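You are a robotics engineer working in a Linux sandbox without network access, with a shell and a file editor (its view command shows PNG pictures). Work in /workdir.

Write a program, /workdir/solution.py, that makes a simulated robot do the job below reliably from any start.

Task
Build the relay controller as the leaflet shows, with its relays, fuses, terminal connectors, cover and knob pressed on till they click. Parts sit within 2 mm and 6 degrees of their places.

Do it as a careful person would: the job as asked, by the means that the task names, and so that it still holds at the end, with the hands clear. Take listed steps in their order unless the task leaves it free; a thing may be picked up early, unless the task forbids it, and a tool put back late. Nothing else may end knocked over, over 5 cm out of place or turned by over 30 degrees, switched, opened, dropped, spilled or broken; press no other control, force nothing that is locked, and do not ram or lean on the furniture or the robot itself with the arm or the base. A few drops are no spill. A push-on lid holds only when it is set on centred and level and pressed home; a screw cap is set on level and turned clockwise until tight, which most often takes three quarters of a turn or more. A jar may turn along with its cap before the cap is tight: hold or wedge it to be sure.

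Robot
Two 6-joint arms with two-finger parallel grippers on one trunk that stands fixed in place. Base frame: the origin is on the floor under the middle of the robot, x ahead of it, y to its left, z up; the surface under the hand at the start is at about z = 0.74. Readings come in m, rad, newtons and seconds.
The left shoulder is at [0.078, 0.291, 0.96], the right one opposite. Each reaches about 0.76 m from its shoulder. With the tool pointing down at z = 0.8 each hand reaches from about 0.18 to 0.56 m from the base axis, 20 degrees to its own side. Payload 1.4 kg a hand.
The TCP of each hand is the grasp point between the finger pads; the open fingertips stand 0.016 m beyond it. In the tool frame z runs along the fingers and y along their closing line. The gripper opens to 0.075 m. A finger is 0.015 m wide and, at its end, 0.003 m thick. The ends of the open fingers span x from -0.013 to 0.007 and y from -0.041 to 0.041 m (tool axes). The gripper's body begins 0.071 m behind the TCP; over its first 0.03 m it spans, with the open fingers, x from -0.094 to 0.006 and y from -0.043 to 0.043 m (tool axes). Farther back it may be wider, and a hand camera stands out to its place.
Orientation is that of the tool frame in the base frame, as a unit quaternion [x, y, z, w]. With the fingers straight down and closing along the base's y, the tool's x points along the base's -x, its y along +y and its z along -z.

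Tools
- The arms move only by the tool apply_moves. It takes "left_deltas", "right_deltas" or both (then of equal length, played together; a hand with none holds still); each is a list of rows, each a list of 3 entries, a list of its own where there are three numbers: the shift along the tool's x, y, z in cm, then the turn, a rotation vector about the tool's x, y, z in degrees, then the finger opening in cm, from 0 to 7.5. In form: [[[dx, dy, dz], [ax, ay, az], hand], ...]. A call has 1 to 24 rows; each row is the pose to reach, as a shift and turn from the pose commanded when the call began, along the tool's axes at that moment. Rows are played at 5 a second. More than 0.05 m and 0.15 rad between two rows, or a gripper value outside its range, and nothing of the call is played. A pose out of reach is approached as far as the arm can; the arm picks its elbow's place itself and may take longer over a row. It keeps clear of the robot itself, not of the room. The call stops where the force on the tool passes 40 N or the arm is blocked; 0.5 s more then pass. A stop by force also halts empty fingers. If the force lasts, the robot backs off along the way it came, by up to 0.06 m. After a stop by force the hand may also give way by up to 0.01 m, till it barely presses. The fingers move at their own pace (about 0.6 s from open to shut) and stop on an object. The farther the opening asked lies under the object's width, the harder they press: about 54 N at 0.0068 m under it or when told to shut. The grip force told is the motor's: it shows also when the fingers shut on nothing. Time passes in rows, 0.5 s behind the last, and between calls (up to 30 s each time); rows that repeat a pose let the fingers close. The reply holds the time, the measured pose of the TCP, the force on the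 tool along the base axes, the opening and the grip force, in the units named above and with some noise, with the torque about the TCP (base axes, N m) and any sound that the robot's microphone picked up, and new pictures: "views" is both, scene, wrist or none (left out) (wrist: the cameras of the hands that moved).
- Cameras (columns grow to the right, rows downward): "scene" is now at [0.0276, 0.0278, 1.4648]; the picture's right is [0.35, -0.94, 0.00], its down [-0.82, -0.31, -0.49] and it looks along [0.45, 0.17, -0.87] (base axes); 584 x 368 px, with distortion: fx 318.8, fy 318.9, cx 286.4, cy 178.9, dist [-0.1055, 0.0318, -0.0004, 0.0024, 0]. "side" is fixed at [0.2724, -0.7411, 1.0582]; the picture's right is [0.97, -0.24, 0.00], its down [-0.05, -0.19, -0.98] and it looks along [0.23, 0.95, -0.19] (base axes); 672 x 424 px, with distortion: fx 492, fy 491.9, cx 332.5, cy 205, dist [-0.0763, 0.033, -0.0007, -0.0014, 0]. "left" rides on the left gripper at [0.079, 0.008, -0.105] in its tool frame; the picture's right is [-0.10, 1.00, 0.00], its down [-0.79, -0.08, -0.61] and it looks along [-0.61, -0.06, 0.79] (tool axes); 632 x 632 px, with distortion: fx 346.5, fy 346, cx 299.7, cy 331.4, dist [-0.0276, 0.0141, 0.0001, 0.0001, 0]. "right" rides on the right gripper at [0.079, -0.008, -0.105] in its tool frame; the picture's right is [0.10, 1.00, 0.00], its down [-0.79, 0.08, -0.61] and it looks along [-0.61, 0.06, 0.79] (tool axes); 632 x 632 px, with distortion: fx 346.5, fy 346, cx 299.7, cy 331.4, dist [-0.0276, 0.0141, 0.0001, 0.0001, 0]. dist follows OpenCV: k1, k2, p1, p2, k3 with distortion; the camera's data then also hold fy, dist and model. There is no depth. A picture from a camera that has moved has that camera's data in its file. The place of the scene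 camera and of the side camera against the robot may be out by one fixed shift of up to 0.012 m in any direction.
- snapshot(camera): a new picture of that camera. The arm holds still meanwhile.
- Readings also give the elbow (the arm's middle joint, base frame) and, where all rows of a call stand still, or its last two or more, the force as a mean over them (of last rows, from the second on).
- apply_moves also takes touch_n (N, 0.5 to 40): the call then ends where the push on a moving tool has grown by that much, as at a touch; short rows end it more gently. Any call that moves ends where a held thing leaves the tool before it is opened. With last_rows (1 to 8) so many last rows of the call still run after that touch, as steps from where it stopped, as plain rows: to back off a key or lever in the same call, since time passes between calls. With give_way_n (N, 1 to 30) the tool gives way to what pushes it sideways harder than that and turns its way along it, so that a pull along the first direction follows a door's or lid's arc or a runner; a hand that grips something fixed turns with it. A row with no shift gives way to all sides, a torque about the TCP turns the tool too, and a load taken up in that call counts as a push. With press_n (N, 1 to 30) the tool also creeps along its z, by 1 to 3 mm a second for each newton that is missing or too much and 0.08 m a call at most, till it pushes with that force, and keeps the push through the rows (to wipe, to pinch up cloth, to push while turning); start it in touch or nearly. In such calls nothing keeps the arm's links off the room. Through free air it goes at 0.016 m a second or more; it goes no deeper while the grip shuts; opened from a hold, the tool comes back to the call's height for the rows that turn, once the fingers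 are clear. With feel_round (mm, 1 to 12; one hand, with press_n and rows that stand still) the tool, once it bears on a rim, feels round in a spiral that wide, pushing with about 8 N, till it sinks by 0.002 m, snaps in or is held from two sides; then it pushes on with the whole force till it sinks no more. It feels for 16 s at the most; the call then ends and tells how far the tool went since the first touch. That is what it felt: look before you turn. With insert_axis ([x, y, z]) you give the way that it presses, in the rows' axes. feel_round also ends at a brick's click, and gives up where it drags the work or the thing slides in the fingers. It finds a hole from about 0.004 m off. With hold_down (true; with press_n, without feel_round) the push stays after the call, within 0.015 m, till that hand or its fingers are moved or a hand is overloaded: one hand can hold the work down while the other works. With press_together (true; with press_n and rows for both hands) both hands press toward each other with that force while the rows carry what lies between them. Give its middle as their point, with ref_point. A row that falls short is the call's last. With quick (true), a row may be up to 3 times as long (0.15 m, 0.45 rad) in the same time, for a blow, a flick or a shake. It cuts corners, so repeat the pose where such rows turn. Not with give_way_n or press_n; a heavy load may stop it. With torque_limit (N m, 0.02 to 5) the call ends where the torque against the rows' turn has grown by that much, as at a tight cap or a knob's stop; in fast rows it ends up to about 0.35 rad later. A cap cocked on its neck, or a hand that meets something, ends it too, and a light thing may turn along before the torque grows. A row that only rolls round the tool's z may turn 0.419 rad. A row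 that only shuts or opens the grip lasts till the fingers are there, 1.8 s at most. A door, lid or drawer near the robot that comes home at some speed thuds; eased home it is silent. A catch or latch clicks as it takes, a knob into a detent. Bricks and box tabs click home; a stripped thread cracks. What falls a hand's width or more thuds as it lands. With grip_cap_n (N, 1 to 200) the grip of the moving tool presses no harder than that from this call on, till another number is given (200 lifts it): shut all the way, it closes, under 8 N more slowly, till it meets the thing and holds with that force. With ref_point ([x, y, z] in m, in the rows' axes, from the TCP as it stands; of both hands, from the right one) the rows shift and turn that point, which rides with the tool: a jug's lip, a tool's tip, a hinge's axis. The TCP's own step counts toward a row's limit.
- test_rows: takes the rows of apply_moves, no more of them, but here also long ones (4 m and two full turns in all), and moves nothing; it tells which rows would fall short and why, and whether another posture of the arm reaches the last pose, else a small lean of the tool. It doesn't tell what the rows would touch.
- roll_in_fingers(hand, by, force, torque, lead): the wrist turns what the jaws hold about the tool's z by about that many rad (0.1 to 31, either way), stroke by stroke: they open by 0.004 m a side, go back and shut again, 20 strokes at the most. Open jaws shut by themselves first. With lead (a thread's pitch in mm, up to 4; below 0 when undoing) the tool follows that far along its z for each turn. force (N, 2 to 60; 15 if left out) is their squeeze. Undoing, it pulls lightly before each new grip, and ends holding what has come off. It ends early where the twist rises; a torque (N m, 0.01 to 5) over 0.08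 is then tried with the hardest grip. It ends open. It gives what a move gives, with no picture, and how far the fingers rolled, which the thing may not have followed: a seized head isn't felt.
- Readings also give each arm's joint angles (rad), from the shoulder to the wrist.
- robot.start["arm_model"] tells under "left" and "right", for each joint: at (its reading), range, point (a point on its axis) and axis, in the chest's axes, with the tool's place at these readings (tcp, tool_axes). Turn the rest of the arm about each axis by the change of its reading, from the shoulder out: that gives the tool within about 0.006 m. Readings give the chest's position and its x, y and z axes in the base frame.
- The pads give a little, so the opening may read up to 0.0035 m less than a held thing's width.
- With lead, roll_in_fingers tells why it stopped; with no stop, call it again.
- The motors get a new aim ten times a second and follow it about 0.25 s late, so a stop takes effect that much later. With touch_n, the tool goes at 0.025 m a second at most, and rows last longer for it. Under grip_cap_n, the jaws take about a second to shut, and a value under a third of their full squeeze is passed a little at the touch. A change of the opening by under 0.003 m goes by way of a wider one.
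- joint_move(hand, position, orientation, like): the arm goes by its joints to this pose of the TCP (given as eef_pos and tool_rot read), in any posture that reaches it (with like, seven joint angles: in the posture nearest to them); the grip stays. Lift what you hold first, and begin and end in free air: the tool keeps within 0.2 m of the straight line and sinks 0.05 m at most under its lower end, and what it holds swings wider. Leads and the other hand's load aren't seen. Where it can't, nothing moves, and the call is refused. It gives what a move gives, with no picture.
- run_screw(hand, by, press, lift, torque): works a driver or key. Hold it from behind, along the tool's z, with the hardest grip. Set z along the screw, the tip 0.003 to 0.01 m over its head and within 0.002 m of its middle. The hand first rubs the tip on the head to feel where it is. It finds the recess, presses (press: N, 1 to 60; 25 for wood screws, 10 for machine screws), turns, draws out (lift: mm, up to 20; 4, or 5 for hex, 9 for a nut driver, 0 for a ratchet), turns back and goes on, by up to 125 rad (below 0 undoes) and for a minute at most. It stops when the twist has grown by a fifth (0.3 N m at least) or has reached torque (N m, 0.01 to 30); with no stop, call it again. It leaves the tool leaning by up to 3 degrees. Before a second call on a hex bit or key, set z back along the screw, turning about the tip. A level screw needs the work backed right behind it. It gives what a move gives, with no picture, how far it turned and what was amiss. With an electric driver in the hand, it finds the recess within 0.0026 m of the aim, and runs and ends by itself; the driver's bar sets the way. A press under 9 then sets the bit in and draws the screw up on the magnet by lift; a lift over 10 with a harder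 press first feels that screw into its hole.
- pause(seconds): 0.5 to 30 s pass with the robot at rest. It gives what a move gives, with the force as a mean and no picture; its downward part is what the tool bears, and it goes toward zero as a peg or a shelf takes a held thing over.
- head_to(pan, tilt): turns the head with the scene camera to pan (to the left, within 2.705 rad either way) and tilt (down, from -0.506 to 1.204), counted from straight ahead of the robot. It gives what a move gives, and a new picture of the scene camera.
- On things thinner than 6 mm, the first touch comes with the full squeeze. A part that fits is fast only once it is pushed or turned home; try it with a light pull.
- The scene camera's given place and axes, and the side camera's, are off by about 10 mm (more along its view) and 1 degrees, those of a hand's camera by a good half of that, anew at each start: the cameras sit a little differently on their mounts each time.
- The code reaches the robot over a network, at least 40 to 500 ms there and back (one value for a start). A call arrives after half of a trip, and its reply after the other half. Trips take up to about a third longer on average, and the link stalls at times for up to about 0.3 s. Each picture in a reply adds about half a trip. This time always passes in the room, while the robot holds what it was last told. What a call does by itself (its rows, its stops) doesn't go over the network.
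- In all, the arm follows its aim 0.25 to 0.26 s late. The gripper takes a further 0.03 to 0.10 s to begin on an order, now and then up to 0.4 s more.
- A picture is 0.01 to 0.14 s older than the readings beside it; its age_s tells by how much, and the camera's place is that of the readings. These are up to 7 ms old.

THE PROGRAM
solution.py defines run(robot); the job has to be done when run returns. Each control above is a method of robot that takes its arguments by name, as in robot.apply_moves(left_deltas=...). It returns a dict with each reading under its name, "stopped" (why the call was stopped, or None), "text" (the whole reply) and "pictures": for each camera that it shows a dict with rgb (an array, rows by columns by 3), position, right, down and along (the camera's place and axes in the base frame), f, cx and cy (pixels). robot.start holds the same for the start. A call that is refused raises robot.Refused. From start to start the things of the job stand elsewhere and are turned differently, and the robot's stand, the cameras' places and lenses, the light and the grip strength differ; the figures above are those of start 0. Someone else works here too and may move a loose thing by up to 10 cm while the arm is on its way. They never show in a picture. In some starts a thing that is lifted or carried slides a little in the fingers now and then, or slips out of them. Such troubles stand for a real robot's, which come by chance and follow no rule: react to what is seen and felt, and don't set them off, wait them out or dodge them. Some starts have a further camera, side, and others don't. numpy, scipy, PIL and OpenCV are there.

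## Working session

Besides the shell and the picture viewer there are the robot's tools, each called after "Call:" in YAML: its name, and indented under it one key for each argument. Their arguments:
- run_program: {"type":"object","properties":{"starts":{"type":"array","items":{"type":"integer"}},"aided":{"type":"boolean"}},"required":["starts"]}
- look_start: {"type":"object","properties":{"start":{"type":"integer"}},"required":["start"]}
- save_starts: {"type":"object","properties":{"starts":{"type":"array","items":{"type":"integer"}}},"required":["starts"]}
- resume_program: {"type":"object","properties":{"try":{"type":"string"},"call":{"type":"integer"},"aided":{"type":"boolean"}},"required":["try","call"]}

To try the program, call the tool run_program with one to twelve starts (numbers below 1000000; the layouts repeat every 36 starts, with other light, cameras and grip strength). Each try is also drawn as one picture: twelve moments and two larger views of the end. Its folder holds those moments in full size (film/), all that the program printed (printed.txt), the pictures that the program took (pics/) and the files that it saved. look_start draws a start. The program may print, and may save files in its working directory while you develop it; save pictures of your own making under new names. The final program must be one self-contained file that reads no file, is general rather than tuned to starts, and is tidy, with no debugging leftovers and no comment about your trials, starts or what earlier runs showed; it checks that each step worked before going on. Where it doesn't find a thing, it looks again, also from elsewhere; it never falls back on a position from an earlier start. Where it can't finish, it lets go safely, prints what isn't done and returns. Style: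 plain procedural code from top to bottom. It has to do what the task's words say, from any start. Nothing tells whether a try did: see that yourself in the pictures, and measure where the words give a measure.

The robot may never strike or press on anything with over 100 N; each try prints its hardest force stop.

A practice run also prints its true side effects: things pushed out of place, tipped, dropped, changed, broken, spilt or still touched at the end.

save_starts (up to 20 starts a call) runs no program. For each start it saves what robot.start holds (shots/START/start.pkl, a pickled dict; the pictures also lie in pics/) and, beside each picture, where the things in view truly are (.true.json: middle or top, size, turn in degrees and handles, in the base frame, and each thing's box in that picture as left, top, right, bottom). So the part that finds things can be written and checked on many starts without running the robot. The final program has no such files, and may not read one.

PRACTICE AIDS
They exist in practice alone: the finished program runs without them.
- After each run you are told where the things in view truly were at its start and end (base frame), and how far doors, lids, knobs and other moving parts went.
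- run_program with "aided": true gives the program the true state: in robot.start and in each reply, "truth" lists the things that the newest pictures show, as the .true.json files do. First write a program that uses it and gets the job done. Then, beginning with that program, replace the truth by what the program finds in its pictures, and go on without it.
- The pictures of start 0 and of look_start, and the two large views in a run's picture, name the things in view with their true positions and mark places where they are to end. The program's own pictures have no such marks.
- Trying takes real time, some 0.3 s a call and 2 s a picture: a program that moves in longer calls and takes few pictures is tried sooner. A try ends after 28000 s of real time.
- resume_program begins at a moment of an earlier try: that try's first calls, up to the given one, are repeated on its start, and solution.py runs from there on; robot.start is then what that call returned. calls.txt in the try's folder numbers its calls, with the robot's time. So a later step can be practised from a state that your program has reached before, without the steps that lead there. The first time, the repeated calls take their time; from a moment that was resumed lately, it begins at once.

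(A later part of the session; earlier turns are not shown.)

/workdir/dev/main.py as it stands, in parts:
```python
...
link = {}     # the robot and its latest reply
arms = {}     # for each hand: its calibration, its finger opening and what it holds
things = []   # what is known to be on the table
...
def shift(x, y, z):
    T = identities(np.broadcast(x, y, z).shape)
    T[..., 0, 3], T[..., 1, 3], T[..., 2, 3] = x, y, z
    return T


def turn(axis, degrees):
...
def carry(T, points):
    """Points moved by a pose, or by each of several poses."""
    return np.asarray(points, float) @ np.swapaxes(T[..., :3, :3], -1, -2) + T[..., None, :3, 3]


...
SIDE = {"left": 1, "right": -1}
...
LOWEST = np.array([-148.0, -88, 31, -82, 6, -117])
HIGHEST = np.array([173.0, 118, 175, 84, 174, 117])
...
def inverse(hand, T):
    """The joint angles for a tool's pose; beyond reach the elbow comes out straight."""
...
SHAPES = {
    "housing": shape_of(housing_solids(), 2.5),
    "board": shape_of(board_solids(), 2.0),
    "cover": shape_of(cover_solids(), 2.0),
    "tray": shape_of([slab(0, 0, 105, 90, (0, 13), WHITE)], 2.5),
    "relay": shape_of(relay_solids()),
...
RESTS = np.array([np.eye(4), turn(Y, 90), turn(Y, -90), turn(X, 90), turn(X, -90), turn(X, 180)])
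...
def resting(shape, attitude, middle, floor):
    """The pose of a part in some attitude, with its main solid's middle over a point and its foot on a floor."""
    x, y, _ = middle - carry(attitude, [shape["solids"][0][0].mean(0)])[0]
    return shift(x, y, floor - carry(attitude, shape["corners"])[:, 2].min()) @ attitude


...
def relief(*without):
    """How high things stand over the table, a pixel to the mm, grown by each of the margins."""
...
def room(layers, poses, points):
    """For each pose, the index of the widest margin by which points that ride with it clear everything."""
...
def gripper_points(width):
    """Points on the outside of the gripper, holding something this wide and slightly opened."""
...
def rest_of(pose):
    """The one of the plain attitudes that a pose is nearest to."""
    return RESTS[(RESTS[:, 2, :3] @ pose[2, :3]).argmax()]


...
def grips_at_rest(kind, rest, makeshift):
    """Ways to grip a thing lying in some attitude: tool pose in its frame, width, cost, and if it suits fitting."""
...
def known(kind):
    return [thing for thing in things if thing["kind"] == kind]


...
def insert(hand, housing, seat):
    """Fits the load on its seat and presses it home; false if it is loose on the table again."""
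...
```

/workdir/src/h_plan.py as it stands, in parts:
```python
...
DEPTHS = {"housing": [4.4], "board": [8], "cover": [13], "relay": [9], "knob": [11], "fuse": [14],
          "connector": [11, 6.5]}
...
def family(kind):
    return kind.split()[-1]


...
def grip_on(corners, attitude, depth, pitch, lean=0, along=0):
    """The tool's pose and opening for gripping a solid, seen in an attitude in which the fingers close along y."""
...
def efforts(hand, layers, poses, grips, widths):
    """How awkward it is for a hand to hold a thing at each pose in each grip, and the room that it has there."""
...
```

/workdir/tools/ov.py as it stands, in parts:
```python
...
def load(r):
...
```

Call:
run_program:
  starts: [253,255,257,258,259,260,261,263,264,265,266,269]
  aided: true

```text
start 253: the program ran to its end; ended at 1427 s after 738 calls; force stops 0; side effects: none; picture: runs/042_start253/film.png
truly, at the start (base frame, m): grey controller housing middle [0.338, 0.082, 0.751], turned 3.0 degrees; green controller board middle [0.309, 0.383, 0.768], turned -157.0 degrees; blue plug-in relay middle [0.225, 0.194, 0.756], turned -27.0 degrees; blue plug-in relay middle [0.589, 0.189, 0.756], turned 19.0 degrees; blue plug-in relay middle [0.352, -0.013, 0.756], turned -139.0 degrees; blue plug-in relay middle [0.514, -0.226, 0.756], turned 93.0 degrees; yellow blade fuse middle [0.296, 0.259, 0.744], turned 30.0 degrees; red blade fuse middle [0.556, -0.125, 0.744], turned 161.0 degrees; green terminal connector middle [0.53, 0.148, 0.752], turned -133.0 degrees; green terminal connector middle [0.468, 0.115, 0.752], turned -143.0 degrees; green terminal connector middle [0.564, 0.077, 0.752], turned -144.0 degrees; orange terminal connector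 middle [0.395, -0.005, 0.752], turned 126.0 degrees; grey terminal connector middle [0.373, -0.311, 0.752], turned 158.0 degrees; grey controller cover middle [0.489, 0.343, 0.758], turned 77.0 degrees; black knob middle [0.565, 0.282, 0.748], turned -163.0 degrees; white parts tray middle [0.38, -0.15, 0.746], turned -90.0 degrees
truly, at the end (base frame, m): grey controller housing middle [0.324, 0.595, 0.751], turned 135.0 degrees; green controller board middle [0.324, 0.595, 0.777], turned 135.0 degrees; blue plug-in relay middle [0.371, 0.548, 0.768], turned 135.0 degrees; blue plug-in relay middle [0.341, 0.578, 0.768], turned 135.0 degrees; blue plug-in relay middle [0.356, 0.563, 0.768], turned 135.0 degrees; blue plug-in relay middle [0.326, 0.593, 0.768], turned 135.0 degrees; yellow blade fuse middle [0.31, 0.609, 0.766], turned -45.0 degrees; red blade fuse middle [0.297, 0.621, 0.767], turned -45.0 degrees; green terminal connector middle [0.353, 0.624, 0.764], turned 135.0 degrees; green terminal connector middle [0.386, 0.592, 0.764], turned 135.0 degrees; green terminal connector middle [0.32, 0.656, 0.764], turned 135.0 degrees; orange terminal connector middle [0.328, 0.533, 0.764], turned 135.0 degrees; grey terminal connector middle [0.274, 0.587, 0.764], turned 135.0 degrees; grey controller cover middle [0.324, 0.595, 0.775], turned 135.0 degrees; black knob middle [0.279, 0.639, 0.802], turned -47.0 degrees
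fitted: board
fitted: relay
fitted: relay
fitted: relay
fitted: relay
fitted: yellow fuse
fitted: red fuse
fitted: green connector
fitted: green connector
fitted: green connector
fitted: grey connector
fitted: orange connector
fitted: cover
fitted: knob
calls 738 clock 1427.2 cpu 60

start 255: the program ran to its end; ended at 1523 s after 786 calls; force stops 0; side effects: none; picture: runs/042_start255/film.png
truly, at the start (base frame, m): grey controller housing middle [0.364, 0.178, 0.751], turned -163.0 degrees; green controller board middle [0.301, 0.413, 0.768], turned 12.0 degrees; blue plug-in relay middle [0.504, 0.141, 0.756], turned 128.0 degrees; blue plug-in relay middle [0.561, -0.181, 0.756], turned 27.0 degrees; blue plug-in relay middle [0.275, 0.056, 0.756], turned 64.0 degrees; blue plug-in relay middle [0.548, 0.039, 0.756], turned -134.0 degrees; yellow blade fuse middle [0.314, -0.388, 0.744], turned -161.0 degrees; red blade fuse middle [0.465, 0.03, 0.744], turned 65.0 degrees; green terminal connector middle [0.407, -0.417, 0.752], turned 138.0 degrees; green terminal connector middle [0.257, -0.246, 0.752], turned 85.0 degrees; green terminal connector middle [0.373, -0.005, 0.752], turned 42.0 degrees; orange terminal connector middle [0.239, -0.147, 0.752], turned 101.0 degrees; grey terminal connector middle [0.518, -0.233, 0.752], turned -153.0 degrees; grey controller cover middle [0.455, 0.422, 0.758], turned 75.0 degrees; black knob middle [0.264, 0.312, 0.748], turned -134.0 degrees; white parts tray middle [0.38, -0.2, 0.746], turned -90.0 degrees
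truly, at the end (base frame, m): grey controller housing middle [0.396, 0.152, 0.751], turned 65.0 degrees; green controller board middle [0.396, 0.152, 0.777], turned 65.0 degrees; blue plug-in relay middle [0.377, 0.111, 0.768], turned 65.0 degrees; blue plug-in relay middle [0.395, 0.149, 0.768], turned 65.0 degrees; blue plug-in relay middle [0.368, 0.092, 0.768], turned 65.0 degrees; blue plug-in relay middle [0.386, 0.13, 0.768], turned 65.0 degrees; yellow blade fuse middle [0.404, 0.171, 0.766], turned -115.0 degrees; red blade fuse middle [0.412, 0.186, 0.766], turned -115.0 degrees; green terminal connector middle [0.453, 0.177, 0.764], turned 66.0 degrees; green terminal connector middle [0.433, 0.135, 0.764], turned 65.0 degrees; green terminal connector middle [0.414, 0.093, 0.764], turned 65.0 degrees; orange terminal connector middle [0.339, 0.128, 0.764], turned 66.0 degrees; grey terminal connector middle [0.371, 0.197, 0.764], turned 64.0 degrees; grey controller cover middle [0.396, 0.152, 0.775], turned 65.0 degrees; black knob middle [0.422, 0.209, 0.802], turned -66.0 degrees
fitted: board
fitted: relay
fitted: relay
fitted: relay
fitted: relay
fitted: yellow fuse
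fitted: red fuse
fitted: green connector
fitted: green connector
fitted: green connector
fitted: grey connector
fitted: orange connector
fitted: cover
fitted: knob
calls 786 clock 1523.0 cpu 64

start 257: the program ran to its end; ended at 808 s after 433 calls; force stops 0; side effects: none; picture: runs/042_start257/film.png
truly, at the start (base frame, m): grey controller housing middle [0.42, 0.161, 0.751], turned 73.0 degrees; green controller board middle [0.341, 0.484, 0.768], turned 119.0 degrees; blue plug-in relay middle [0.232, -0.084, 0.756], turned 90.0 degrees; blue plug-in relay middle [0.271, 0.005, 0.756], turned -110.0 degrees; blue plug-in relay middle [0.591, 0.218, 0.756], turned 153.0 degrees; blue plug-in relay middle [0.532, -0.018, 0.756], turned 167.0 degrees; yellow blade fuse middle [0.281, 0.197, 0.744], turned -65.0 degrees; red blade fuse middle [0.268, -0.08, 0.744], turned -10.0 degrees; green terminal connector middle [0.262, 0.089, 0.752], turned 15.0 degrees; green terminal connector middle [0.251, 0.132, 0.752], turned 43.0 degrees; green terminal connector middle [0.493, -0.283, 0.752], turned -167.0 degrees; orange terminal connector middle [0.309, 0.107, 0.752], turned 126.0 degrees; grey terminal connector middle [0.245, -0.2, 0.752], turned 159.0 degrees; grey controller cover middle [0.351, 0.329, 0.758], turned -180.0 degrees; black knob middle [0.531, 0.315, 0.748], turned 158.0 degrees; white parts tray middle [0.38, -0.1, 0.746], turned -90.0 degrees
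truly, at the end (base frame, m): grey controller housing middle [0.442, 0.122, 0.751], turned 64.0 degrees; green controller board middle [0.442, 0.122, 0.777], turned 64.0 degrees; blue plug-in relay middle [0.422, 0.082, 0.768], turned 64.0 degrees; blue plug-in relay middle [0.413, 0.063, 0.768], turned 64.0 degrees; blue plug-in relay middle [0.431, 0.101, 0.768], turned 64.0 degrees; blue plug-in relay middle [0.441, 0.119, 0.768], turned 64.0 degrees; yellow blade fuse middle [0.451, 0.14, 0.766], turned -116.0 degrees; red blade fuse middle [0.22, -0.098, 0.744], turned -5.0 degrees; green terminal connector middle [0.262, 0.089, 0.752], turned 15.0 degrees; green terminal connector middle [0.251, 0.132, 0.752], turned 43.0 degrees; green terminal connector middle [0.493, -0.283, 0.752], turned -167.0 degrees; orange terminal connector middle [0.309, 0.107, 0.752], turned 126.0 degrees; grey terminal connector middle [0.245, -0.2, 0.752], turned 159.0 degrees; grey controller cover middle [0.351, 0.329, 0.758], turned -180.0 degrees; black knob middle [0.531, 0.315, 0.748], turned 158.0 degrees
fitted: board
fitted: relay
fitted: relay
fitted: relay
fitted: relay
fitted: yellow fuse
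stopped because the red fuse could not be fitted; not fitted: red fuse, green connector, green connector, green connector, grey connector, orange connector, cover, knob
calls 433 clock 808.0 cpu 70

start 258: the program ran to its end; ended at 1793 s after 821 calls; force stops 0; side effects: none; picture: runs/042_start258/film.png
truly, at the start (base frame, m): grey controller housing middle [0.437, 0.178, 0.751], turned -91.0 degrees; green controller board middle [0.379, 0.589, 0.768], turned 69.0 degrees; blue plug-in relay middle [0.609, -0.043, 0.756], turned 158.0 degrees; blue plug-in relay middle [0.332, -0.231, 0.756], turned -86.0 degrees; blue plug-in relay middle [0.599, -0.201, 0.756], turned -30.0 degrees; blue plug-in relay middle [0.546, 0.222, 0.756], turned 79.0 degrees; yellow blade fuse middle [0.254, 0.045, 0.744], turned -108.0 degrees; red blade fuse middle [0.324, 0.236, 0.744], turned 175.0 degrees; green terminal connector middle [0.307, 0.028, 0.752], turned -93.0 degrees; green terminal connector middle [0.654, -0.095, 0.752], turned 73.0 degrees; green terminal connector middle [0.302, -0.086, 0.752], turned -127.0 degrees; orange terminal connector middle [0.325, -0.2, 0.752], turned 81.0 degrees; grey terminal connector middle [0.28, -0.238, 0.752], turned -40.0 degrees; grey controller cover middle [0.425, 0.348, 0.758], turned 1.0 degrees; black knob middle [0.611, 0.19, 0.748], turned -139.0 degrees; white parts tray middle [0.43, -0.1, 0.746], turned -90.0 degrees
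truly, at the end (base frame, m): grey controller housing middle [0.439, 0.211, 0.751], turned -104.0 degrees; green controller board middle [0.439, 0.21, 0.777], turned -104.0 degrees; blue plug-in relay middle [0.445, 0.234, 0.768], turned -104.0 degrees; blue plug-in relay middle [0.45, 0.254, 0.768], turned -104.0 degrees; blue plug-in relay middle [0.44, 0.213, 0.768], turned -104.0 degrees; blue plug-in relay middle [0.455, 0.274, 0.768], turned -104.0 degrees; yellow blade fuse middle [0.435, 0.191, 0.766], turned 76.0 degrees; red blade fuse middle [0.43, 0.174, 0.766], turned 76.0 degrees; green terminal connector middle [0.41, 0.265, 0.764], turned -104.0 degrees; green terminal connector middle [0.389, 0.175, 0.764], turned -103.0 degrees; green terminal connector middle [0.4, 0.22, 0.764], turned -104.0 degrees; orange terminal connector middle [0.49, 0.245, 0.764], turned -104.0 degrees; grey terminal connector middle [0.472, 0.171, 0.764], turned -104.0 degrees; grey controller cover middle [0.439, 0.211, 0.775], turned -104.0 degrees; black knob middle [0.424, 0.149, 0.802], turned 9.0 degrees
fitted: board
fitted: relay
fitted: relay
fitted: relay
fitted: relay
fitted: yellow fuse
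fitted: red fuse
fitted: green connector
fitted: green connector
fitted: green connector
fitted: grey connector
fitted: orange connector
fitted: cover
fitted: knob
calls 821 clock 1793.0 cpu 68

start 259: the program ran to its end; ended at 1616 s after 894 calls; force stops 0; side effects: none; picture: runs/042_start259/film.png
truly, at the start (base frame, m): grey controller housing middle [0.469, 0.28, 0.751], turned -178.0 degrees; green controller board middle [0.288, 0.461, 0.768], turned -96.0 degrees; blue plug-in relay middle [0.266, 0.051, 0.747], turned 76.0 degrees; blue plug-in relay middle [0.594, 0.196, 0.756], turned 14.0 degrees; blue plug-in relay middle [0.382, 0.165, 0.756], turned 44.0 degrees; blue plug-in relay middle [0.546, -0.132, 0.756], turned -47.0 degrees; yellow blade fuse middle [0.302, 0.252, 0.744], turned -112.0 degrees; red blade fuse middle [0.526, 0.121, 0.744], turned -165.0 degrees; green terminal connector middle [0.595, 0.058, 0.752], turned 11.0 degrees; green terminal connector middle [0.234, -0.05, 0.752], turned -66.0 degrees; green terminal connector middle [0.46, -0.218, 0.752], turned 17.0 degrees; orange terminal connector middle [0.374, 0.095, 0.747], turned -98.0 degrees; grey terminal connector middle [0.289, 0.172, 0.752], turned -143.0 degrees; grey controller cover middle [0.52, 0.606, 0.758], turned -19.0 degrees; black knob middle [0.6, 0.424, 0.748], turned 97.0 degrees; white parts tray middle [0.38, -0.05, 0.746], turned -90.0 degrees
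truly, at the end (base frame, m): grey controller housing middle [0.42, 0.306, 0.751], turned 92.0 degrees; green controller board middle [0.42, 0.307, 0.777], turned 92.0 degrees; blue plug-in relay middle [0.423, 0.241, 0.768], turned 91.0 degrees; blue plug-in relay middle [0.421, 0.282, 0.768], turned 92.0 degrees; blue plug-in relay middle [0.422, 0.262, 0.768], turned 92.0 degrees; blue plug-in relay middle [0.42, 0.303, 0.768], turned 92.0 degrees; yellow blade fuse middle [0.419, 0.327, 0.766], turned -88.0 degrees; red blade fuse middle [0.418, 0.344, 0.766], turned -88.0 degrees; green terminal connector middle [0.461, 0.308, 0.764], turned 92.0 degrees; green terminal connector middle [0.463, 0.262, 0.764], turned 92.0 degrees; green terminal connector middle [0.459, 0.354, 0.764], turned 92.0 degrees; orange terminal connector middle [0.381, 0.259, 0.764], turned 92.0 degrees; grey terminal connector middle [0.378, 0.335, 0.764], turned 92.0 degrees; grey controller cover middle [0.42, 0.306, 0.775], turned 92.0 degrees; black knob middle [0.418, 0.37, 0.802], turned 59.0 degrees
fitted: board
fitted: relay
fitted: relay
fitted: relay
fitted: relay
fitted: yellow fuse
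fitted: red fuse
fitted: green connector
fitted: green connector
fitted: green connector
fitted: grey connector
fitted: orange connector
fitted: cover
fitted: knob
calls 894 clock 1615.7 cpu 70

start 260: the program ran to its end; ended at 1629 s after 811 calls; force stops 1, the hardest at 40 N; side effects: none; picture: runs/042_start260/film.png
truly, at the start (base frame, m): grey controller housing middle [0.503, 0.178, 0.751], turned 159.0 degrees; green controller board middle [0.368, 0.445, 0.768], turned -30.0 degrees; blue plug-in relay middle [0.623, -0.003, 0.756], turned 1.0 degrees; blue plug-in relay middle [0.587, -0.241, 0.756], turned -23.0 degrees; blue plug-in relay middle [0.286, -0.114, 0.756], turned -19.0 degrees; blue plug-in relay middle [0.357, 0.108, 0.756], turned 154.0 degrees; yellow blade fuse middle [0.279, 0.06, 0.744], turned 69.0 degrees; red blade fuse middle [0.448, 0.036, 0.744], turned 51.0 degrees; green terminal connector middle [0.585, -0.014, 0.752], turned 33.0 degrees; green terminal connector middle [0.247, 0.127, 0.752], turned 67.0 degrees; green terminal connector middle [0.407, -0.239, 0.752], turned 132.0 degrees; orange terminal connector middle [0.301, -0.021, 0.752], turned -135.0 degrees; grey terminal connector middle [0.353, 0.166, 0.752], turned -30.0 degrees; grey controller cover middle [0.595, 0.504, 0.758], turned 59.0 degrees; black knob middle [0.281, 0.246, 0.748], turned 31.0 degrees; white parts tray middle [0.43, -0.1, 0.746], turned -90.0 degrees
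truly, at the end (base frame, m): grey controller housing middle [0.357, 0.608, 0.751], turned 139.0 degrees; green controller board middle [0.357, 0.608, 0.777], turned 139.0 degrees; blue plug-in relay middle [0.375, 0.593, 0.768], turned 139.0 degrees; blue plug-in relay middle [0.359, 0.606, 0.768], turned 139.0 degrees; blue plug-in relay middle [0.391, 0.579, 0.768], turned 139.0 degrees; blue plug-in relay middle [0.407, 0.565, 0.768], turned 139.0 degrees; yellow blade fuse middle [0.342, 0.622, 0.766], turned -41.0 degrees; red blade fuse middle [0.329, 0.633, 0.766], turned -41.0 degrees; green terminal connector middle [0.384, 0.639, 0.764], turned 138.0 degrees; green terminal connector middle [0.419, 0.609, 0.764], turned 139.0 degrees; green terminal connector middle [0.349, 0.67, 0.764], turned 139.0 degrees; orange terminal connector middle [0.365, 0.547, 0.764], turned 139.0 degrees; grey terminal connector middle [0.308, 0.597, 0.764], turned 139.0 degrees; grey controller cover middle [0.357, 0.608, 0.775], turned 139.0 degrees; black knob middle [0.309, 0.65, 0.802], turned -170.0 degrees
fitted: board
fitted: relay
fitted: relay
fitted: relay
fitted: relay
fitted: yellow fuse
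fitted: red fuse
fitted: green connector
fitted: green connector
fitted: green connector
fitted: grey connector
fitted: orange connector
fitted: cover
fitted: knob
calls 811 clock 1628.5 cpu 72

start 261: the program ran to its end; ended at 1752 s after 753 calls; force stops 0; side effects: none; picture: runs/042_start261/film.png
truly, at the start (base frame, m): grey controller housing middle [0.397, 0.261, 0.751], turned 177.0 degrees; green controller board middle [0.38, 0.526, 0.768], turned 130.0 degrees; blue plug-in relay middle [0.564, -0.027, 0.756], turned 42.0 degrees; blue plug-in relay middle [0.484, 0.11, 0.756], turned -31.0 degrees; blue plug-in relay middle [0.275, -0.129, 0.756], turned 125.0 degrees; blue plug-in relay middle [0.405, 0.079, 0.756], turned 173.0 degrees; yellow blade fuse middle [0.292, 0.063, 0.744], turned -133.0 degrees; red blade fuse middle [0.308, -0.25, 0.744], turned 97.0 degrees; green terminal connector middle [0.35, 0.095, 0.752], turned 2.0 degrees; green terminal connector middle [0.418, 0.126, 0.752], turned 73.0 degrees; green terminal connector middle [0.489, -0.237, 0.752], turned 19.0 degrees; orange terminal connector middle [0.56, -0.112, 0.752], turned 127.0 degrees; grey terminal connector middle [0.524, 0.218, 0.752], turned -130.0 degrees; grey controller cover middle [0.579, 0.409, 0.758], turned -61.0 degrees; black knob middle [0.256, 0.419, 0.748], turned -68.0 degrees; white parts tray middle [0.43, -0.1, 0.746], turned -90.0 degrees
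truly, at the end (base frame, m): grey controller housing middle [0.405, 0.336, 0.751], turned -84.0 degrees; green controller board middle [0.405, 0.336, 0.777], turned -84.0 degrees; blue plug-in relay middle [0.405, 0.339, 0.768], turned -84.0 degrees; blue plug-in relay middle [0.4, 0.381, 0.768], turned -84.0 degrees; blue plug-in relay middle [0.403, 0.36, 0.768], turned -84.0 degrees; blue plug-in relay middle [0.398, 0.401, 0.768], turned -84.0 degrees; yellow blade fuse middle [0.407, 0.316, 0.766], turned 96.0 degrees; red blade fuse middle [0.409, 0.299, 0.766], turned 96.0 degrees; green terminal connector middle [0.359, 0.377, 0.764], turned -84.0 degrees; green terminal connector middle [0.364, 0.332, 0.764], turned -84.0 degrees; green terminal connector middle [0.369, 0.286, 0.764], turned -84.0 degrees; orange terminal connector middle [0.441, 0.386, 0.764], turned -84.0 degrees; grey terminal connector middle [0.449, 0.31, 0.764], turned -84.0 degrees; grey controller cover middle [0.405, 0.336, 0.775], turned -84.0 degrees; black knob middle [0.411, 0.273, 0.802], turned 135.0 degrees
fitted: board
fitted: relay
fitted: relay
fitted: relay
fitted: relay
fitted: yellow fuse
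fitted: red fuse
fitted: green connector
fitted: green connector
fitted: green connector
fitted: grey connector
fitted: orange connector
fitted: cover
fitted: knob
calls 753 clock 1751.6 cpu 62

start 263: the program ran to its end; ended at 1109 s after 617 calls; force stops 0; side effects: none; picture: runs/042_start263/film.png
truly, at the start (base frame, m): grey controller housing middle [0.435, 0.175, 0.751], turned 149.0 degrees; green controller board middle [0.284, 0.483, 0.768], turned 93.0 degrees; blue plug-in relay middle [0.305, 0.086, 0.747], turned -106.0 degrees; blue plug-in relay middle [0.343, -0.22, 0.756], turned 86.0 degrees; blue plug-in relay middle [0.28, 0.147, 0.756], turned -16.0 degrees; blue plug-in relay middle [0.599, 0.184, 0.756], turned 88.0 degrees; yellow blade fuse middle [0.232, 0.042, 0.744], turned -120.0 degrees; red blade fuse middle [0.401, -0.221, 0.744], turned 109.0 degrees; green terminal connector middle [0.271, 0.287, 0.752], turned 176.0 degrees; green terminal connector middle [0.213, -0.077, 0.752], turned 104.0 degrees; green terminal connector middle [0.256, -0.089, 0.752], turned -78.0 degrees; orange terminal connector middle [0.252, -0.028, 0.752], turned -174.0 degrees; grey terminal connector middle [0.612, -0.089, 0.752], turned 91.0 degrees; grey controller cover middle [0.454, 0.357, 0.758], turned -173.0 degrees; black knob middle [0.224, 0.343, 0.748], turned 89.0 degrees; white parts tray middle [0.38, -0.05, 0.746], turned -90.0 degrees
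truly, at the end (base frame, m): grey controller housing middle [0.437, 0.522, 0.751], turned 122.0 degrees; green controller board middle [0.437, 0.522, 0.777], turned 122.0 degrees; blue plug-in relay middle [0.461, 0.484, 0.768], turned 122.0 degrees; blue plug-in relay middle [0.438, 0.519, 0.768], turned 122.0 degrees; blue plug-in relay middle [0.472, 0.466, 0.768], turned 122.0 degrees; blue plug-in relay middle [0.45, 0.502, 0.768], turned 122.0 degrees; yellow blade fuse middle [0.426, 0.539, 0.766], turned -58.0 degrees; red blade fuse middle [0.417, 0.553, 0.767], turned -58.0 degrees; green terminal connector middle [0.496, 0.505, 0.764], turned 123.0 degrees; green terminal connector middle [0.213, -0.077, 0.752], turned 104.0 degrees; green terminal connector middle [0.472, 0.544, 0.764], turned 122.0 degrees; orange terminal connector middle [0.34, 0.215, 0.752], turned -151.0 degrees; grey terminal connector middle [0.612, -0.089, 0.752], turned 91.0 degrees; grey controller cover middle [0.454, 0.357, 0.758], turned -173.0 degrees; black knob middle [0.224, 0.343, 0.748], turned 89.0 degrees
fitted: board
fitted: relay
fitted: relay
fitted: relay
fitted: relay
fitted: yellow fuse
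fitted: red fuse
fitted: green connector
fitted: green connector
stopped because the green connector could not be fitted; not fitted: green connector, grey connector, orange connector, cover, knob
calls 617 clock 1108.9 cpu 83

start 264: the program ran to its end; ended at 1665 s after 846 calls; force stops 0; side effects: none; picture: runs/042_start264/film.png
truly, at the start (base frame, m): grey controller housing middle [0.507, 0.117, 0.751], turned -70.0 degrees; green controller board middle [0.563, 0.384, 0.768], turned -171.0 degrees; blue plug-in relay middle [0.546, -0.099, 0.756], turned -48.0 degrees; blue plug-in relay middle [0.462, -0.301, 0.754], turned 5.0 degrees; blue plug-in relay middle [0.263, -0.22, 0.747], turned -174.0 degrees; blue plug-in relay middle [0.219, -0.263, 0.756], turned -67.0 degrees; yellow blade fuse middle [0.558, -0.032, 0.744], turned 50.0 degrees; red blade fuse middle [0.385, 0.18, 0.744], turned -75.0 degrees; green terminal connector middle [0.5, -0.031, 0.752], turned -128.0 degrees; green terminal connector middle [0.318, 0.028, 0.752], turned 105.0 degrees; green terminal connector middle [0.26, 0.12, 0.752], turned -65.0 degrees; orange terminal connector middle [0.297, -0.019, 0.752], turned -44.0 degrees; grey terminal connector middle [0.218, -0.104, 0.752], turned -32.0 degrees; grey controller cover middle [0.395, 0.447, 0.758], turned -105.0 degrees; black knob middle [0.315, 0.212, 0.748], turned 106.0 degrees; white parts tray middle [0.38, -0.15, 0.746], turned -90.0 degrees
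truly, at the end (base frame, m): grey controller housing middle [0.301, 0.606, 0.751], turned 141.0 degrees; green controller board middle [0.3, 0.605, 0.777], turned 141.0 degrees; blue plug-in relay middle [0.319, 0.59, 0.768], turned 141.0 degrees; blue plug-in relay middle [0.303, 0.603, 0.768], turned 141.0 degrees; blue plug-in relay middle [0.352, 0.564, 0.768], turned 141.0 degrees; blue plug-in relay middle [0.335, 0.577, 0.768], turned 141.0 degrees; yellow blade fuse middle [0.285, 0.618, 0.767], turned -39.0 degrees; red blade fuse middle [0.271, 0.629, 0.766], turned -39.0 degrees; green terminal connector middle [0.29, 0.666, 0.764], turned 141.0 degrees; green terminal connector middle [0.326, 0.637, 0.764], turned 141.0 degrees; green terminal connector middle [0.362, 0.608, 0.764], turned 141.0 degrees; orange terminal connector middle [0.31, 0.545, 0.764], turned 142.0 degrees; grey terminal connector middle [0.251, 0.592, 0.764], turned 141.0 degrees; grey controller cover middle [0.301, 0.606, 0.775], turned 141.0 degrees; black knob middle [0.251, 0.645, 0.802], turned -160.0 degrees
fitted: board
fitted: relay
fitted: relay
fitted: relay
fitted: relay
fitted: yellow fuse
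fitted: red fuse
fitted: green connector
fitted: green connector
fitted: green connector
fitted: grey connector
fitted: orange connector
fitted: cover
fitted: knob
calls 846 clock 1664.6 cpu 68

start 265: the program ran to its end; ended at 1450 s after 776 calls; force stops 0; side effects: none; picture: runs/042_start265/film.png
truly, at the start (base frame, m): grey controller housing middle [0.525, 0.1, 0.751], turned -156.0 degrees; green controller board middle [0.313, 0.2, 0.768], turned -119.0 degrees; blue plug-in relay middle [0.375, 0.049, 0.756], turned -163.0 degrees; blue plug-in relay middle [0.321, -0.333, 0.756], turned 170.0 degrees; blue plug-in relay middle [0.526, -0.349, 0.756], turned -36.0 degrees; blue plug-in relay middle [0.331, 0.003, 0.756], turned 75.0 degrees; yellow blade fuse middle [0.55, -0.098, 0.744], turned -94.0 degrees; red blade fuse middle [0.564, -0.237, 0.744], turned -34.0 degrees; green terminal connector middle [0.336, 0.078, 0.752], turned 94.0 degrees; green terminal connector middle [0.587, -0.05, 0.752], turned 8.0 degrees; green terminal connector middle [0.299, -0.09, 0.752], turned -168.0 degrees; orange terminal connector middle [0.282, -0.171, 0.752], turned -107.0 degrees; grey terminal connector middle [0.655, -0.135, 0.752], turned 12.0 degrees; grey controller cover middle [0.5, 0.271, 0.758], turned -16.0 degrees; black knob middle [0.346, 0.409, 0.748], turned 122.0 degrees; white parts tray middle [0.43, -0.15, 0.746], turned -90.0 degrees
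truly, at the end (base frame, m): grey controller housing middle [0.351, 0.554, 0.751], turned 131.0 degrees; green controller board middle [0.351, 0.554, 0.777], turned 131.0 degrees; blue plug-in relay middle [0.394, 0.504, 0.768], turned 132.0 degrees; blue plug-in relay middle [0.367, 0.536, 0.768], turned 131.0 degrees; blue plug-in relay middle [0.353, 0.552, 0.768], turned 131.0 degrees; blue plug-in relay middle [0.38, 0.52, 0.768], turned 131.0 degrees; yellow blade fuse middle [0.338, 0.569, 0.767], turned -49.0 degrees; red blade fuse middle [0.326, 0.582, 0.766], turned -49.0 degrees; green terminal connector middle [0.412, 0.546, 0.764], turned 131.0 degrees; green terminal connector middle [0.351, 0.616, 0.764], turned 131.0 degrees; green terminal connector middle [0.382, 0.581, 0.764], turned 131.0 degrees; orange terminal connector middle [0.35, 0.492, 0.764], turned 132.0 degrees; grey terminal connector middle [0.3, 0.55, 0.764], turned 131.0 degrees; grey controller cover middle [0.351, 0.554, 0.775], turned 131.0 degrees; black knob middle [0.309, 0.601, 0.802], turned -154.0 degrees
fitted: board
fitted: relay
fitted: relay
fitted: relay
fitted: relay
fitted: yellow fuse
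fitted: red fuse
fitted: green connector
fitted: green connector
fitted: green connector
fitted: grey connector
fitted: orange connector
fitted: cover
fitted: knob
calls 776 clock 1450.4 cpu 63

start 266: the program ran to its end; ended at 1558 s after 822 calls; force stops 0; side effects: none; picture: runs/042_start266/film.png
truly, at the start (base frame, m): grey controller housing middle [0.496, 0.161, 0.751], turned 172.0 degrees; green controller board middle [0.297, 0.361, 0.768], turned -83.0 degrees; blue plug-in relay middle [0.248, -0.202, 0.756], turned 139.0 degrees; blue plug-in relay middle [0.538, -0.091, 0.756], turned -178.0 degrees; blue plug-in relay middle [0.438, 0.037, 0.756], turned 175.0 degrees; blue plug-in relay middle [0.232, 0.188, 0.756], turned -165.0 degrees; yellow blade fuse middle [0.511, 0.027, 0.744], turned -69.0 degrees; red blade fuse middle [0.406, -0.314, 0.744], turned -65.0 degrees; green terminal connector middle [0.232, 0.13, 0.752], turned 108.0 degrees; green terminal connector middle [0.364, 0.167, 0.752], turned -166.0 degrees; green terminal connector middle [0.326, -0.223, 0.752], turned 13.0 degrees; orange terminal connector middle [0.511, -0.17, 0.752], turned 147.0 degrees; grey terminal connector middle [0.586, -0.17, 0.752], turned -24.0 degrees; grey controller cover middle [0.511, 0.363, 0.758], turned 29.0 degrees; black knob middle [0.329, 0.124, 0.748], turned -10.0 degrees; white parts tray middle [0.38, -0.1, 0.746], turned -90.0 degrees
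truly, at the end (base frame, m): grey controller housing middle [0.319, 0.573, 0.751], turned 139.0 degrees; green controller board middle [0.319, 0.573, 0.777], turned 139.0 degrees; blue plug-in relay middle [0.337, 0.557, 0.768], turned 139.0 degrees; blue plug-in relay middle [0.321, 0.571, 0.768], turned 139.0 degrees; blue plug-in relay middle [0.353, 0.544, 0.768], turned 139.0 degrees; blue plug-in relay middle [0.369, 0.53, 0.768], turned 140.0 degrees; yellow blade fuse middle [0.304, 0.586, 0.767], turned -41.0 degrees; red blade fuse middle [0.291, 0.597, 0.766], turned -41.0 degrees; green terminal connector middle [0.381, 0.574, 0.764], turned 139.0 degrees; green terminal connector middle [0.346, 0.604, 0.764], turned 139.0 degrees; green terminal connector middle [0.311, 0.634, 0.764], turned 138.0 degrees; orange terminal connector middle [0.327, 0.512, 0.764], turned 140.0 degrees; grey terminal connector middle [0.269, 0.562, 0.764], turned 138.0 degrees; grey controller cover middle [0.319, 0.573, 0.775], turned 139.0 degrees; black knob middle [0.272, 0.615, 0.802], turned 141.0 degrees
fitted: board
fitted: relay
fitted: relay
fitted: relay
fitted: relay
fitted: yellow fuse
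fitted: red fuse
fitted: green connector
fitted: green connector
fitted: green connector
fitted: grey connector
fitted: orange connector
fitted: cover
fitted: knob
calls 822 clock 1557.7 cpu 67

start 269: the program ran to its end; ended at 1579 s after 854 calls; force stops 0; side effects: none; picture: runs/042_start269/film.png
truly, at the start (base frame, m): grey controller housing middle [0.53, 0.078, 0.751], turned -90.0 degrees; green controller board middle [0.384, 0.205, 0.768], turned -74.0 degrees; blue plug-in relay middle [0.326, -0.256, 0.756], turned 35.0 degrees; blue plug-in relay middle [0.654, 0.069, 0.756], turned 83.0 degrees; blue plug-in relay middle [0.648, -0.152, 0.756], turned -154.0 degrees; blue plug-in relay middle [0.653, -0.01, 0.756], turned -130.0 degrees; yellow blade fuse middle [0.436, -0.41, 0.744], turned 117.0 degrees; red blade fuse middle [0.638, -0.269, 0.744], turned -111.0 degrees; green terminal connector middle [0.392, 0.084, 0.752], turned -9.0 degrees; green terminal connector middle [0.339, -0.161, 0.752], turned -35.0 degrees; green terminal connector middle [0.626, -0.367, 0.752], turned -37.0 degrees; orange terminal connector middle [0.58, -0.064, 0.752], turned 6.0 degrees; grey terminal connector middle [0.443, -0.037, 0.752], turned 114.0 degrees; grey controller cover middle [0.498, 0.386, 0.758], turned 153.0 degrees; black knob middle [0.364, 0.337, 0.748], turned -178.0 degrees; white parts tray middle [0.48, -0.2, 0.746], turned -90.0 degrees
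truly, at the end (base frame, m): grey controller housing middle [0.436, 0.561, 0.751], turned 142.0 degrees; green controller board middle [0.436, 0.562, 0.777], turned 142.0 degrees; blue plug-in relay middle [0.488, 0.521, 0.768], turned 142.0 degrees; blue plug-in relay middle [0.471, 0.534, 0.768], turned 142.0 degrees; blue plug-in relay middle [0.438, 0.56, 0.768], turned 142.0 degrees; blue plug-in relay middle [0.455, 0.547, 0.768], turned 141.0 degrees; yellow blade fuse middle [0.42, 0.574, 0.766], turned -38.0 degrees; red blade fuse middle [0.407, 0.585, 0.766], turned -38.0 degrees; green terminal connector middle [0.497, 0.565, 0.764], turned 142.0 degrees; green terminal connector middle [0.461, 0.594, 0.764], turned 142.0 degrees; green terminal connector middle [0.425, 0.622, 0.764], turned 142.0 degrees; orange terminal connector middle [0.447, 0.501, 0.764], turned 142.0 degrees; grey terminal connector middle [0.387, 0.548, 0.764], turned 141.0 degrees; grey controller cover middle [0.436, 0.561, 0.775], turned 142.0 degrees; black knob middle [0.386, 0.601, 0.802], turned -35.0 degrees
fitted: board
fitted: relay
fitted: relay
fitted: relay
fitted: relay
fitted: yellow fuse
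fitted: red fuse
fitted: green connector
fitted: green connector
fitted: green connector
fitted: grey connector
fitted: orange connector
fitted: cover
fitted: knob
calls 854 clock 1578.5 cpu 69
```

```bash
cd /workdir; lg(){ python tools/lg.py "$@" | sed -e 's/HEARD: SNAP \[[^]]*\]/SNAP/g' -e 's/,-\?0°//g' -e 's/SET_ASIDE_LOAD [A-Z]*@[0-9]*//g' -e 's/ c0//g'; }; lg 042_start257 | tail -2 | cut -c1-700; echo; lg 042_start263 | tail -2 | cut -c1-900; echo; grep -n "stopped" runs/042_*/log.txt | cut -c6-220
```

```text
#388 720s mount red fuse: ir.95 [l29 via 347,456,744 y150 rest1] TAK391 .08 .00 ✗397 ir.80 ✗400 ir.85 [NOPLAN] ir.84 [NOPLAN] ir.84 [NOPLAN] ir.84 [NOPLAN] ir.85 [NOPLAN] ir.86 [NOPLAN] ir.84 [NOPLAN] ir.85 [NOPLAN] ir.84 [NOPLAN] ir.84 [NOPLAN] ir.84 [NOPLAN] ir.84 [NOPLAN] ir.84 [NOPLAN] ir.84 [NOPLAN] ir.83 [NOPLAN]
#430 798s withdraw: END cpu 70

#559 996s mount green connector: ig.80 [NOPLAN] CLEAR_AWAY <ORANGE CONNECTOR (245.7,-29.7,74@563 io.81 [l13] TAK565 .64 SET573 .41 ig.80 [NOPLAN] ig.82 [NOPLAN] ig.72 [NOPLAN] ig.74 [NOPLAN] ig.74 [NOPLAN] ig.78 [NOPLAN] ig.79 [NOPLAN] ig.79 [NOPLAN] ig.77 [NOPLAN] ig.80 [NOPLAN] ig.77 [NOPLAN] ig.80 [NOPLAN] ig.77 [NOPLAN] ig.75 [NOPLAN] ig.79 [NOPLAN]
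#615 1100s withdraw: END cpu 83

042_start260/log.txt:683: 671 1355.9     !! {'stopped': 'stopped in row 9 (left hand): the force on the tool passed its limit at 40 N (the readings are from after the stop); the commanded pose is now the measured on
042_start261/log.txt:675: 654 1526.3       !! {'stopped': 'stopped in row 9 (left hand): the held thing left the tool; the commanded pose is now the measured one'} [0.2 0.7 0.7]
```

```bash
cd /workdir && grep "plan <" runs/042_start257/log.txt | tail -1 | cut -c1-150;  grep "plan <" runs/042_start263/log.txt | tail -1| cut -c1-150; cat > tools/why.py <<'E'
import sys,pickle; sys.path[:0]=['/workdir/dev','/workdir/tools']
import main as M
from main import *
np.set_printoptions(precision=1,suppress=True,linewidth=200)
def restore(run,n):
    a,t,l,done,names,ids=pickle.load(open(f'/workdir/runs/{run}/state{n}.pkl','rb'))
    for x,i in zip(t,ids):
        if i in names: x['shape']=SHAPES[names[i]]
    arms.update(a);things[:]=t;link.update(l)
def parts(hand,T):
    q = inverse(hand, T) - arms[hand]["offset"]
    beyond = np.abs(carry(T, [(-32, 0, -23), (-44, 0, -120), (53, 0, -211), (88, 0, -115)])) - (130, 380, 950)
    ft = (norm(np.maximum(beyond, 0), axis=-1) - (93, 111, 27, 52))
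    return np.c_[np.minimum(q - LOWEST, HIGHEST - q),ft/2,71 + 0.2 * q[..., 2] - q[..., 3], 148 + q[..., 1] - q[..., 2]]
def why(t):
    lay=relief(t)
    G=grips_at_rest(t['kind'],rest_of(t['pose']),True);g=np.array([x[0] for x in G]);w=np.array([x[1] for x in G]);T=t['pose']@g
    for h in SIDE:
        P=np.minimum(parts(h,T),parts(h,shift(0,0,25)@T));lw=P.min(1);r=np.array([room(lay,T[i:i+1],gripper_points(w[i]))[0] for i in range(len(T))])
        print(h,'offset',arms[h]['offset'],'ok leeway',(lw>.5).sum(),'with room',((lw>.5)&(r>0)).sum())
        for i in [i for i in np.argsort(-lw) if r[i]>0][:3]: print('   w',w[i],'room',r[i],'z',T[i,:3,2].round(2)*100,'x',T[i,:3,0].round(2)*100,P[i])
E
cat > /tmp/a.py <<'E'
import sys; sys.path.insert(0,'/workdir/tools')
from why import *
restore('042_start257',388);t=known('red fuse')[0];t.update(shape=SHAPES['red fuse'],pose=resting(SHAPES['red fuse'],turn(Z,-5)@RESTS[1],np.array([218,-98,0]),740));why(t)
restore('042_start263',559);t=known('green connector')[0];t.update(shape=SHAPES['green connector'],pose=resting(SHAPES['green connector'],turn(Z,104),np.array([208,-77,0]),740));why(t)
E
python /tmp/a.py
```

```text
 430  797.6   plan <red fuse (223.5,-104.5,744.4 y-179.2 rest1)> -> None  [1.6s]
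 615 1100.1   plan <green connector (208.4,-82.9,740.0 y105.3)> -> None  
left offset [-0.9 -0.   1.4  2.2  0.4  1.1] ok leeway 4 with room 0
   w 38 room 4 z [   0.   -0. -100.] x [-42.  91.  -0.] [103.7  60.8  37.8  31.   83.6 114.7   2.6  -3.9  18.9  -2.3  31.7 133.8]
   w 38 room 2 z [-41. -58. -71.] x [ 41.  58. -71.] [114.9  78.   64.2  74.5  42.7  55.9  -4.2   4.   84.1  59.2  83.5  73.8]
   w 39 room 2 z [-54. -45. -71.] x [ 54.  45. -71.] [115.7  72.2  66.2  53.3  39.   34.8  -4.3   9.7 102.6  73.6  59.8  93.2]
right offset [ 0.7  0.3  0.3  0.9  0.1 -1.9] ok leeway 1 with room 0
   w 38 room 4 z [   0.   -0. -100.] x [-42.  91.  -0.] [130.5 100.   32.1  59.4  83.9   7.    2.6  -3.9  18.9  -2.3  74.7  18.8]
   w 38 room 2 z [-30.  64. -71.] x [ 30. -64. -71.] [142.3  97.7  27.   72.7  39.2  37.9  -4.2  -0.5  69.6  48.   89.1  14.6]
   w 39 room 2 z [-45.  54. -71.] x [ 45. -54. -71.] [142.1  92.   37.6  54.3  39.5  17.1  -4.2   6.1  90.8  64.4  68.7  31.9]
left offset [-1.5 -0.1  0.8  1.1 -2.3 -1. ] ok leeway 2 with room 0
   w 26 room 1 z [-69. -38. -62.] x [ 54.  30. -79.] [119.4  68.8  59.3  30.9  35.2  13.8  -3.   18.2 117.6  81.5  36.  103.7]
   w 27 room 1 z [-57. -55. -62.] x [ 44.  43. -79.] [119.5  77.8  66.4  57.7  34.7  37.7  -3.8  12.  101.3  69.3  66.3  76.6]
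   w 26 room 1 z [-41. -68. -62.] x [ 32.  53. -79.] [118.3  84.1  51.7  77.1  39.4  61.5  -4.9   3.9  79.8  53.3  95.3  54.7]
right offset [ 0.6 -0.1  0.7  0.4  0.9  1.1] ok leeway 2 with room 0
   w 14 room 4 z [-16.  66. -73.] x [-18.  71.  68.] [151.6  86.8  20.3  68.   40.6  17.1  -1.9  -1.9  39.3  15.5 107.8  16. ]
   w 23 room 3 z [-57.  59. -57.] x [ 40. -41. -82.] [144.4  86.   46.5  40.1  30.7   1.2  -2.   14.2 101.4  68.6  52.7  47.2]
   w 23 room 3 z [-57.  59. -57.] x [ 40. -41. -82.] [144.4  85.1  46.5  41.1  30.7   1.2  -2.   14.2 101.4  68.6  53.7  47.9]
```

```bash
cd /workdir && grep -n "def grips_at_rest" -A30 src/h_plan.py | grep -n "pitches" ; cat > /tmp/a.py <<'E'
import sys; sys.path.insert(0,'/workdir/tools')
from why import *
restore('042_start263',559)
for h in SIDE: arms[h]['offset']=np.zeros(6)
rng=np.random.default_rng(0)
def grips(kind,rest,pitches):
    out=[];shape=SHAPES[kind];upright=rest[2,2]>.5;sort=family(kind)
    for yaw in range(0,360,15):
        attitude, askew = turn(Z, yaw) @ rest, 0 if sort == "knob" and upright else abs((yaw + 45) % 90 - 45)
        endwise = abs(attitude[1, 2]) > 0.75
        corners = shape["corners"] if endwise or askew else shape["solids"][0][0]
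        for depth in DEPTHS[sort] if upright else [min(np.ptp(carry(rest, corners)[:, 2]) - 1, 12)]:
            for p in pitches: out.append((*grip_on(corners,attitude,depth,p),p,askew))
    return map(np.array,zip(*out))
tray=known('tray')[0];things[:]=[tray];lay=relief()
P=[0,10,20,32,45,52,-12,-22,-30,-36]
for kind,rest in (('green connector',0),('red fuse',1),('relay',0),('relay',1)):
    g,w,p,ask=grips(kind,RESTS[rest],P)
    for x in (195,205,215):
        res=[]
        for k in range(24):
            pose=resting(SHAPES[kind],turn(Z,rng.uniform(0,360))@RESTS[rest],np.array([x,rng.uniform(-150,150),0]),740)
            c=np.min([efforts(h,lay,pose[None],g,w)[0][0] for h in SIDE],0);ok=np.isfinite(c)
            res.append([(ok&(p==q)).any() for q in P]+[(ok&(p>=0)).any(),ok.any(),(ok&(ask<=15)).any()])
        print(kind,rest,x,(np.mean(res,0)*100).astype(int))
E
python /tmp/a.py
```

```text
9:41-        pitches = [0, 32, 45, 52] * makeshift if askew else [0, 10, 20, -12] + [32, 45] * (sort != "board")
11:43-            pitches += [55] * makeshift + ([] if askew else [52] + [FUSE_PITCH] * upright)
14:46-        for depth, pitch, lean, along in lattice(depths, pitches, leans, places):
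green connector 0 195 [  0   0   0   0   0   0   0   0 100 100   0 100 100]
green connector 0 205 [  0   0   0   0   0   0   0 100 100 100   0 100 100]
green connector 0 215 [  0   0   0   0   0  50 100 100 100 100  50 100 100]
red fuse 1 195 [ 0  0  0  0  0  0  0  0 45 62  0 66 62]
red fuse 1 205 [ 0  0  0  0  0  0  0 66 83 83  0 95 75]
red fuse 1 215 [  0   0   0   0   0   0  87 100  91  79   0 100 100]
relay 0 195 [  0   0   0   0   0   0   0   0 100 100   0 100 100]
relay 0 205 [  0   0   0   0   0   0   0 100 100 100   0 100 100]
relay 0 215 [  0   0   0   0   0  41 100 100 100 100  41 100 100]
relay 1 195 [ 0  0  0  0  0  0  0  0 45 50  0 54 29]
relay 1 205 [ 0  0  0  0  0  0  0 91 70 70  0 95 87]
relay 1 215 [  0   0   0   0   0   0 100 100  79  66   0 100 100]
```

```bash
cd /workdir && ls -d runs/033* runs/034* runs/035*; cat runs/034*/printed.txt | cut -c1-250 | tail -12; tail -8 runs/034*/moves.txt 2>/dev/null | cut -c1-200
```

```text
runs/033_start148
runs/034_start148
runs/035_start148
q3 small, q4 40
(55, 50, 40) [ 1.4 -3.4  1.9] [-3.8 -0.4]  | (55, 44, 40) [ 0.9 -2.1  1.4] [-2.3  0.1]  | (55, 40, 40) [ 1.1 -2.   1.8] [-2.7 -1.1]  | (55, 36, 40) [ 1.3 -3.1  1.9] [-6.4 -2.2]  | (55, 32, 40) [ 2.  -4.   1.9] [-3.3 -0.6]  | (55, 28, 40) [ 2.2 -2.   
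q4 large, q3 70, roll 0
(25, 70, 78) [ 0.2 -0.3  0.1] [1.3 0. ]  | (25, 70, 81) [ 0.2 -0.2 -0.1] [1.  0.2]  | (25, 70, 84) [ 0.2 -0.2 -0.1] [0.2 0.5]  | (25, 70, 87) [ 0.2 -0.2 -1.6] [ 0.3 -0.3]  | (25, 70, 89) [-0.   0.6 -3.5] [-3.9 -3.5] X | 
q4 large, q3 70, roll 106
(25, 70, 78) [ 0.1  0.5 -0.4] [-4.  -3.1]  | (25, 70, 81) [ 0.1 -0.2  0. ] [-0.1 -0.6]  | (25, 70, 84) [ 0.1  0.1 -0.3] [ 1.1 -0.8]  | (25, 70, 87) [ 0.1 -0.1 -1.7] [ 0.  -0.5]  | (25, 70, 89) [-0.2  0.7 -3.6] [0.6 0.2] X | 
q4 large, q3 40, roll 0
(52, 40, 78) [ 0.3 -0.   0.1] [-3.7 -2.1]  | (52, 40, 81) [ 0.8 -1.  -0.5] [-2.4 -1. ]  | (52, 40, 84) [ 0.7 -0.2 -2.9] [ 1.9 -0.1]  | (52, 40, 87) [ 0.4  0.3 -5.9] [-3.  -1.8]  | (52, 40, 89) [-0.3  2.2 -7.4] [-7.4 -2.8]  | (52, 40, 84) [ 0.   0.3 -
q4 large, q3 70, roll -90
(25, 70, 78) [-0.3  0.7 -1.2] [ 0.9 -0.1]  | (25, 70, 81) [-0.6  1.  -0.9] [-4.2 -2.6]  | (25, 70, 84) [-0.7  1.4 -1.5] [1.1 0. ]  | (25, 70, 87) [-0.8  1.4 -1.7] [1.8 0.2]  | (25, 70, 89) [-0.8  1.5 -3.5] [ 0.6 -0.6]  | (25, 70, 84) [-0.8  1.2 -0.8]
calls 49 clock 71.8 cpu 1
42 63.2 right rows 2 F[0.9 0.  0.7] gap 74.9 pos [ 504.9 -328.3 1004.8] 
43 64.6 right rows 4 F[ 0.9  1.8 -0.1] gap 74.9 pos [ 473.8 -329.7  998.4] 
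44 65.9 right rows 3 F[-4.2  0.1 -2.6] gap 74.9 pos [ 458.6 -330.5  997.3] 
45 67.0 right rows 3 F[1.1 0.2 0. ] gap 74.9 pos [ 447.4 -331.4  996.1] 
46 68.2 right rows 3 F[1.8 0.5 0.2] gap 74.9 pos [ 435.6 -331.1  996.2] 
47 69.4 right rows 3 F[ 0.6  0.1 -0.6] gap 74.9 pos [ 434.4 -331.5  995.9] 
48 70.6 right rows 3 F[0.2 0.3 0.5] gap 74.9 pos [ 445.3 -331.6  997.5] 
49 71.8 right rows 3 F[1.7 0.2 0.1] gap 74.9 pos [ 469.9 -331.2  999.4] 
```

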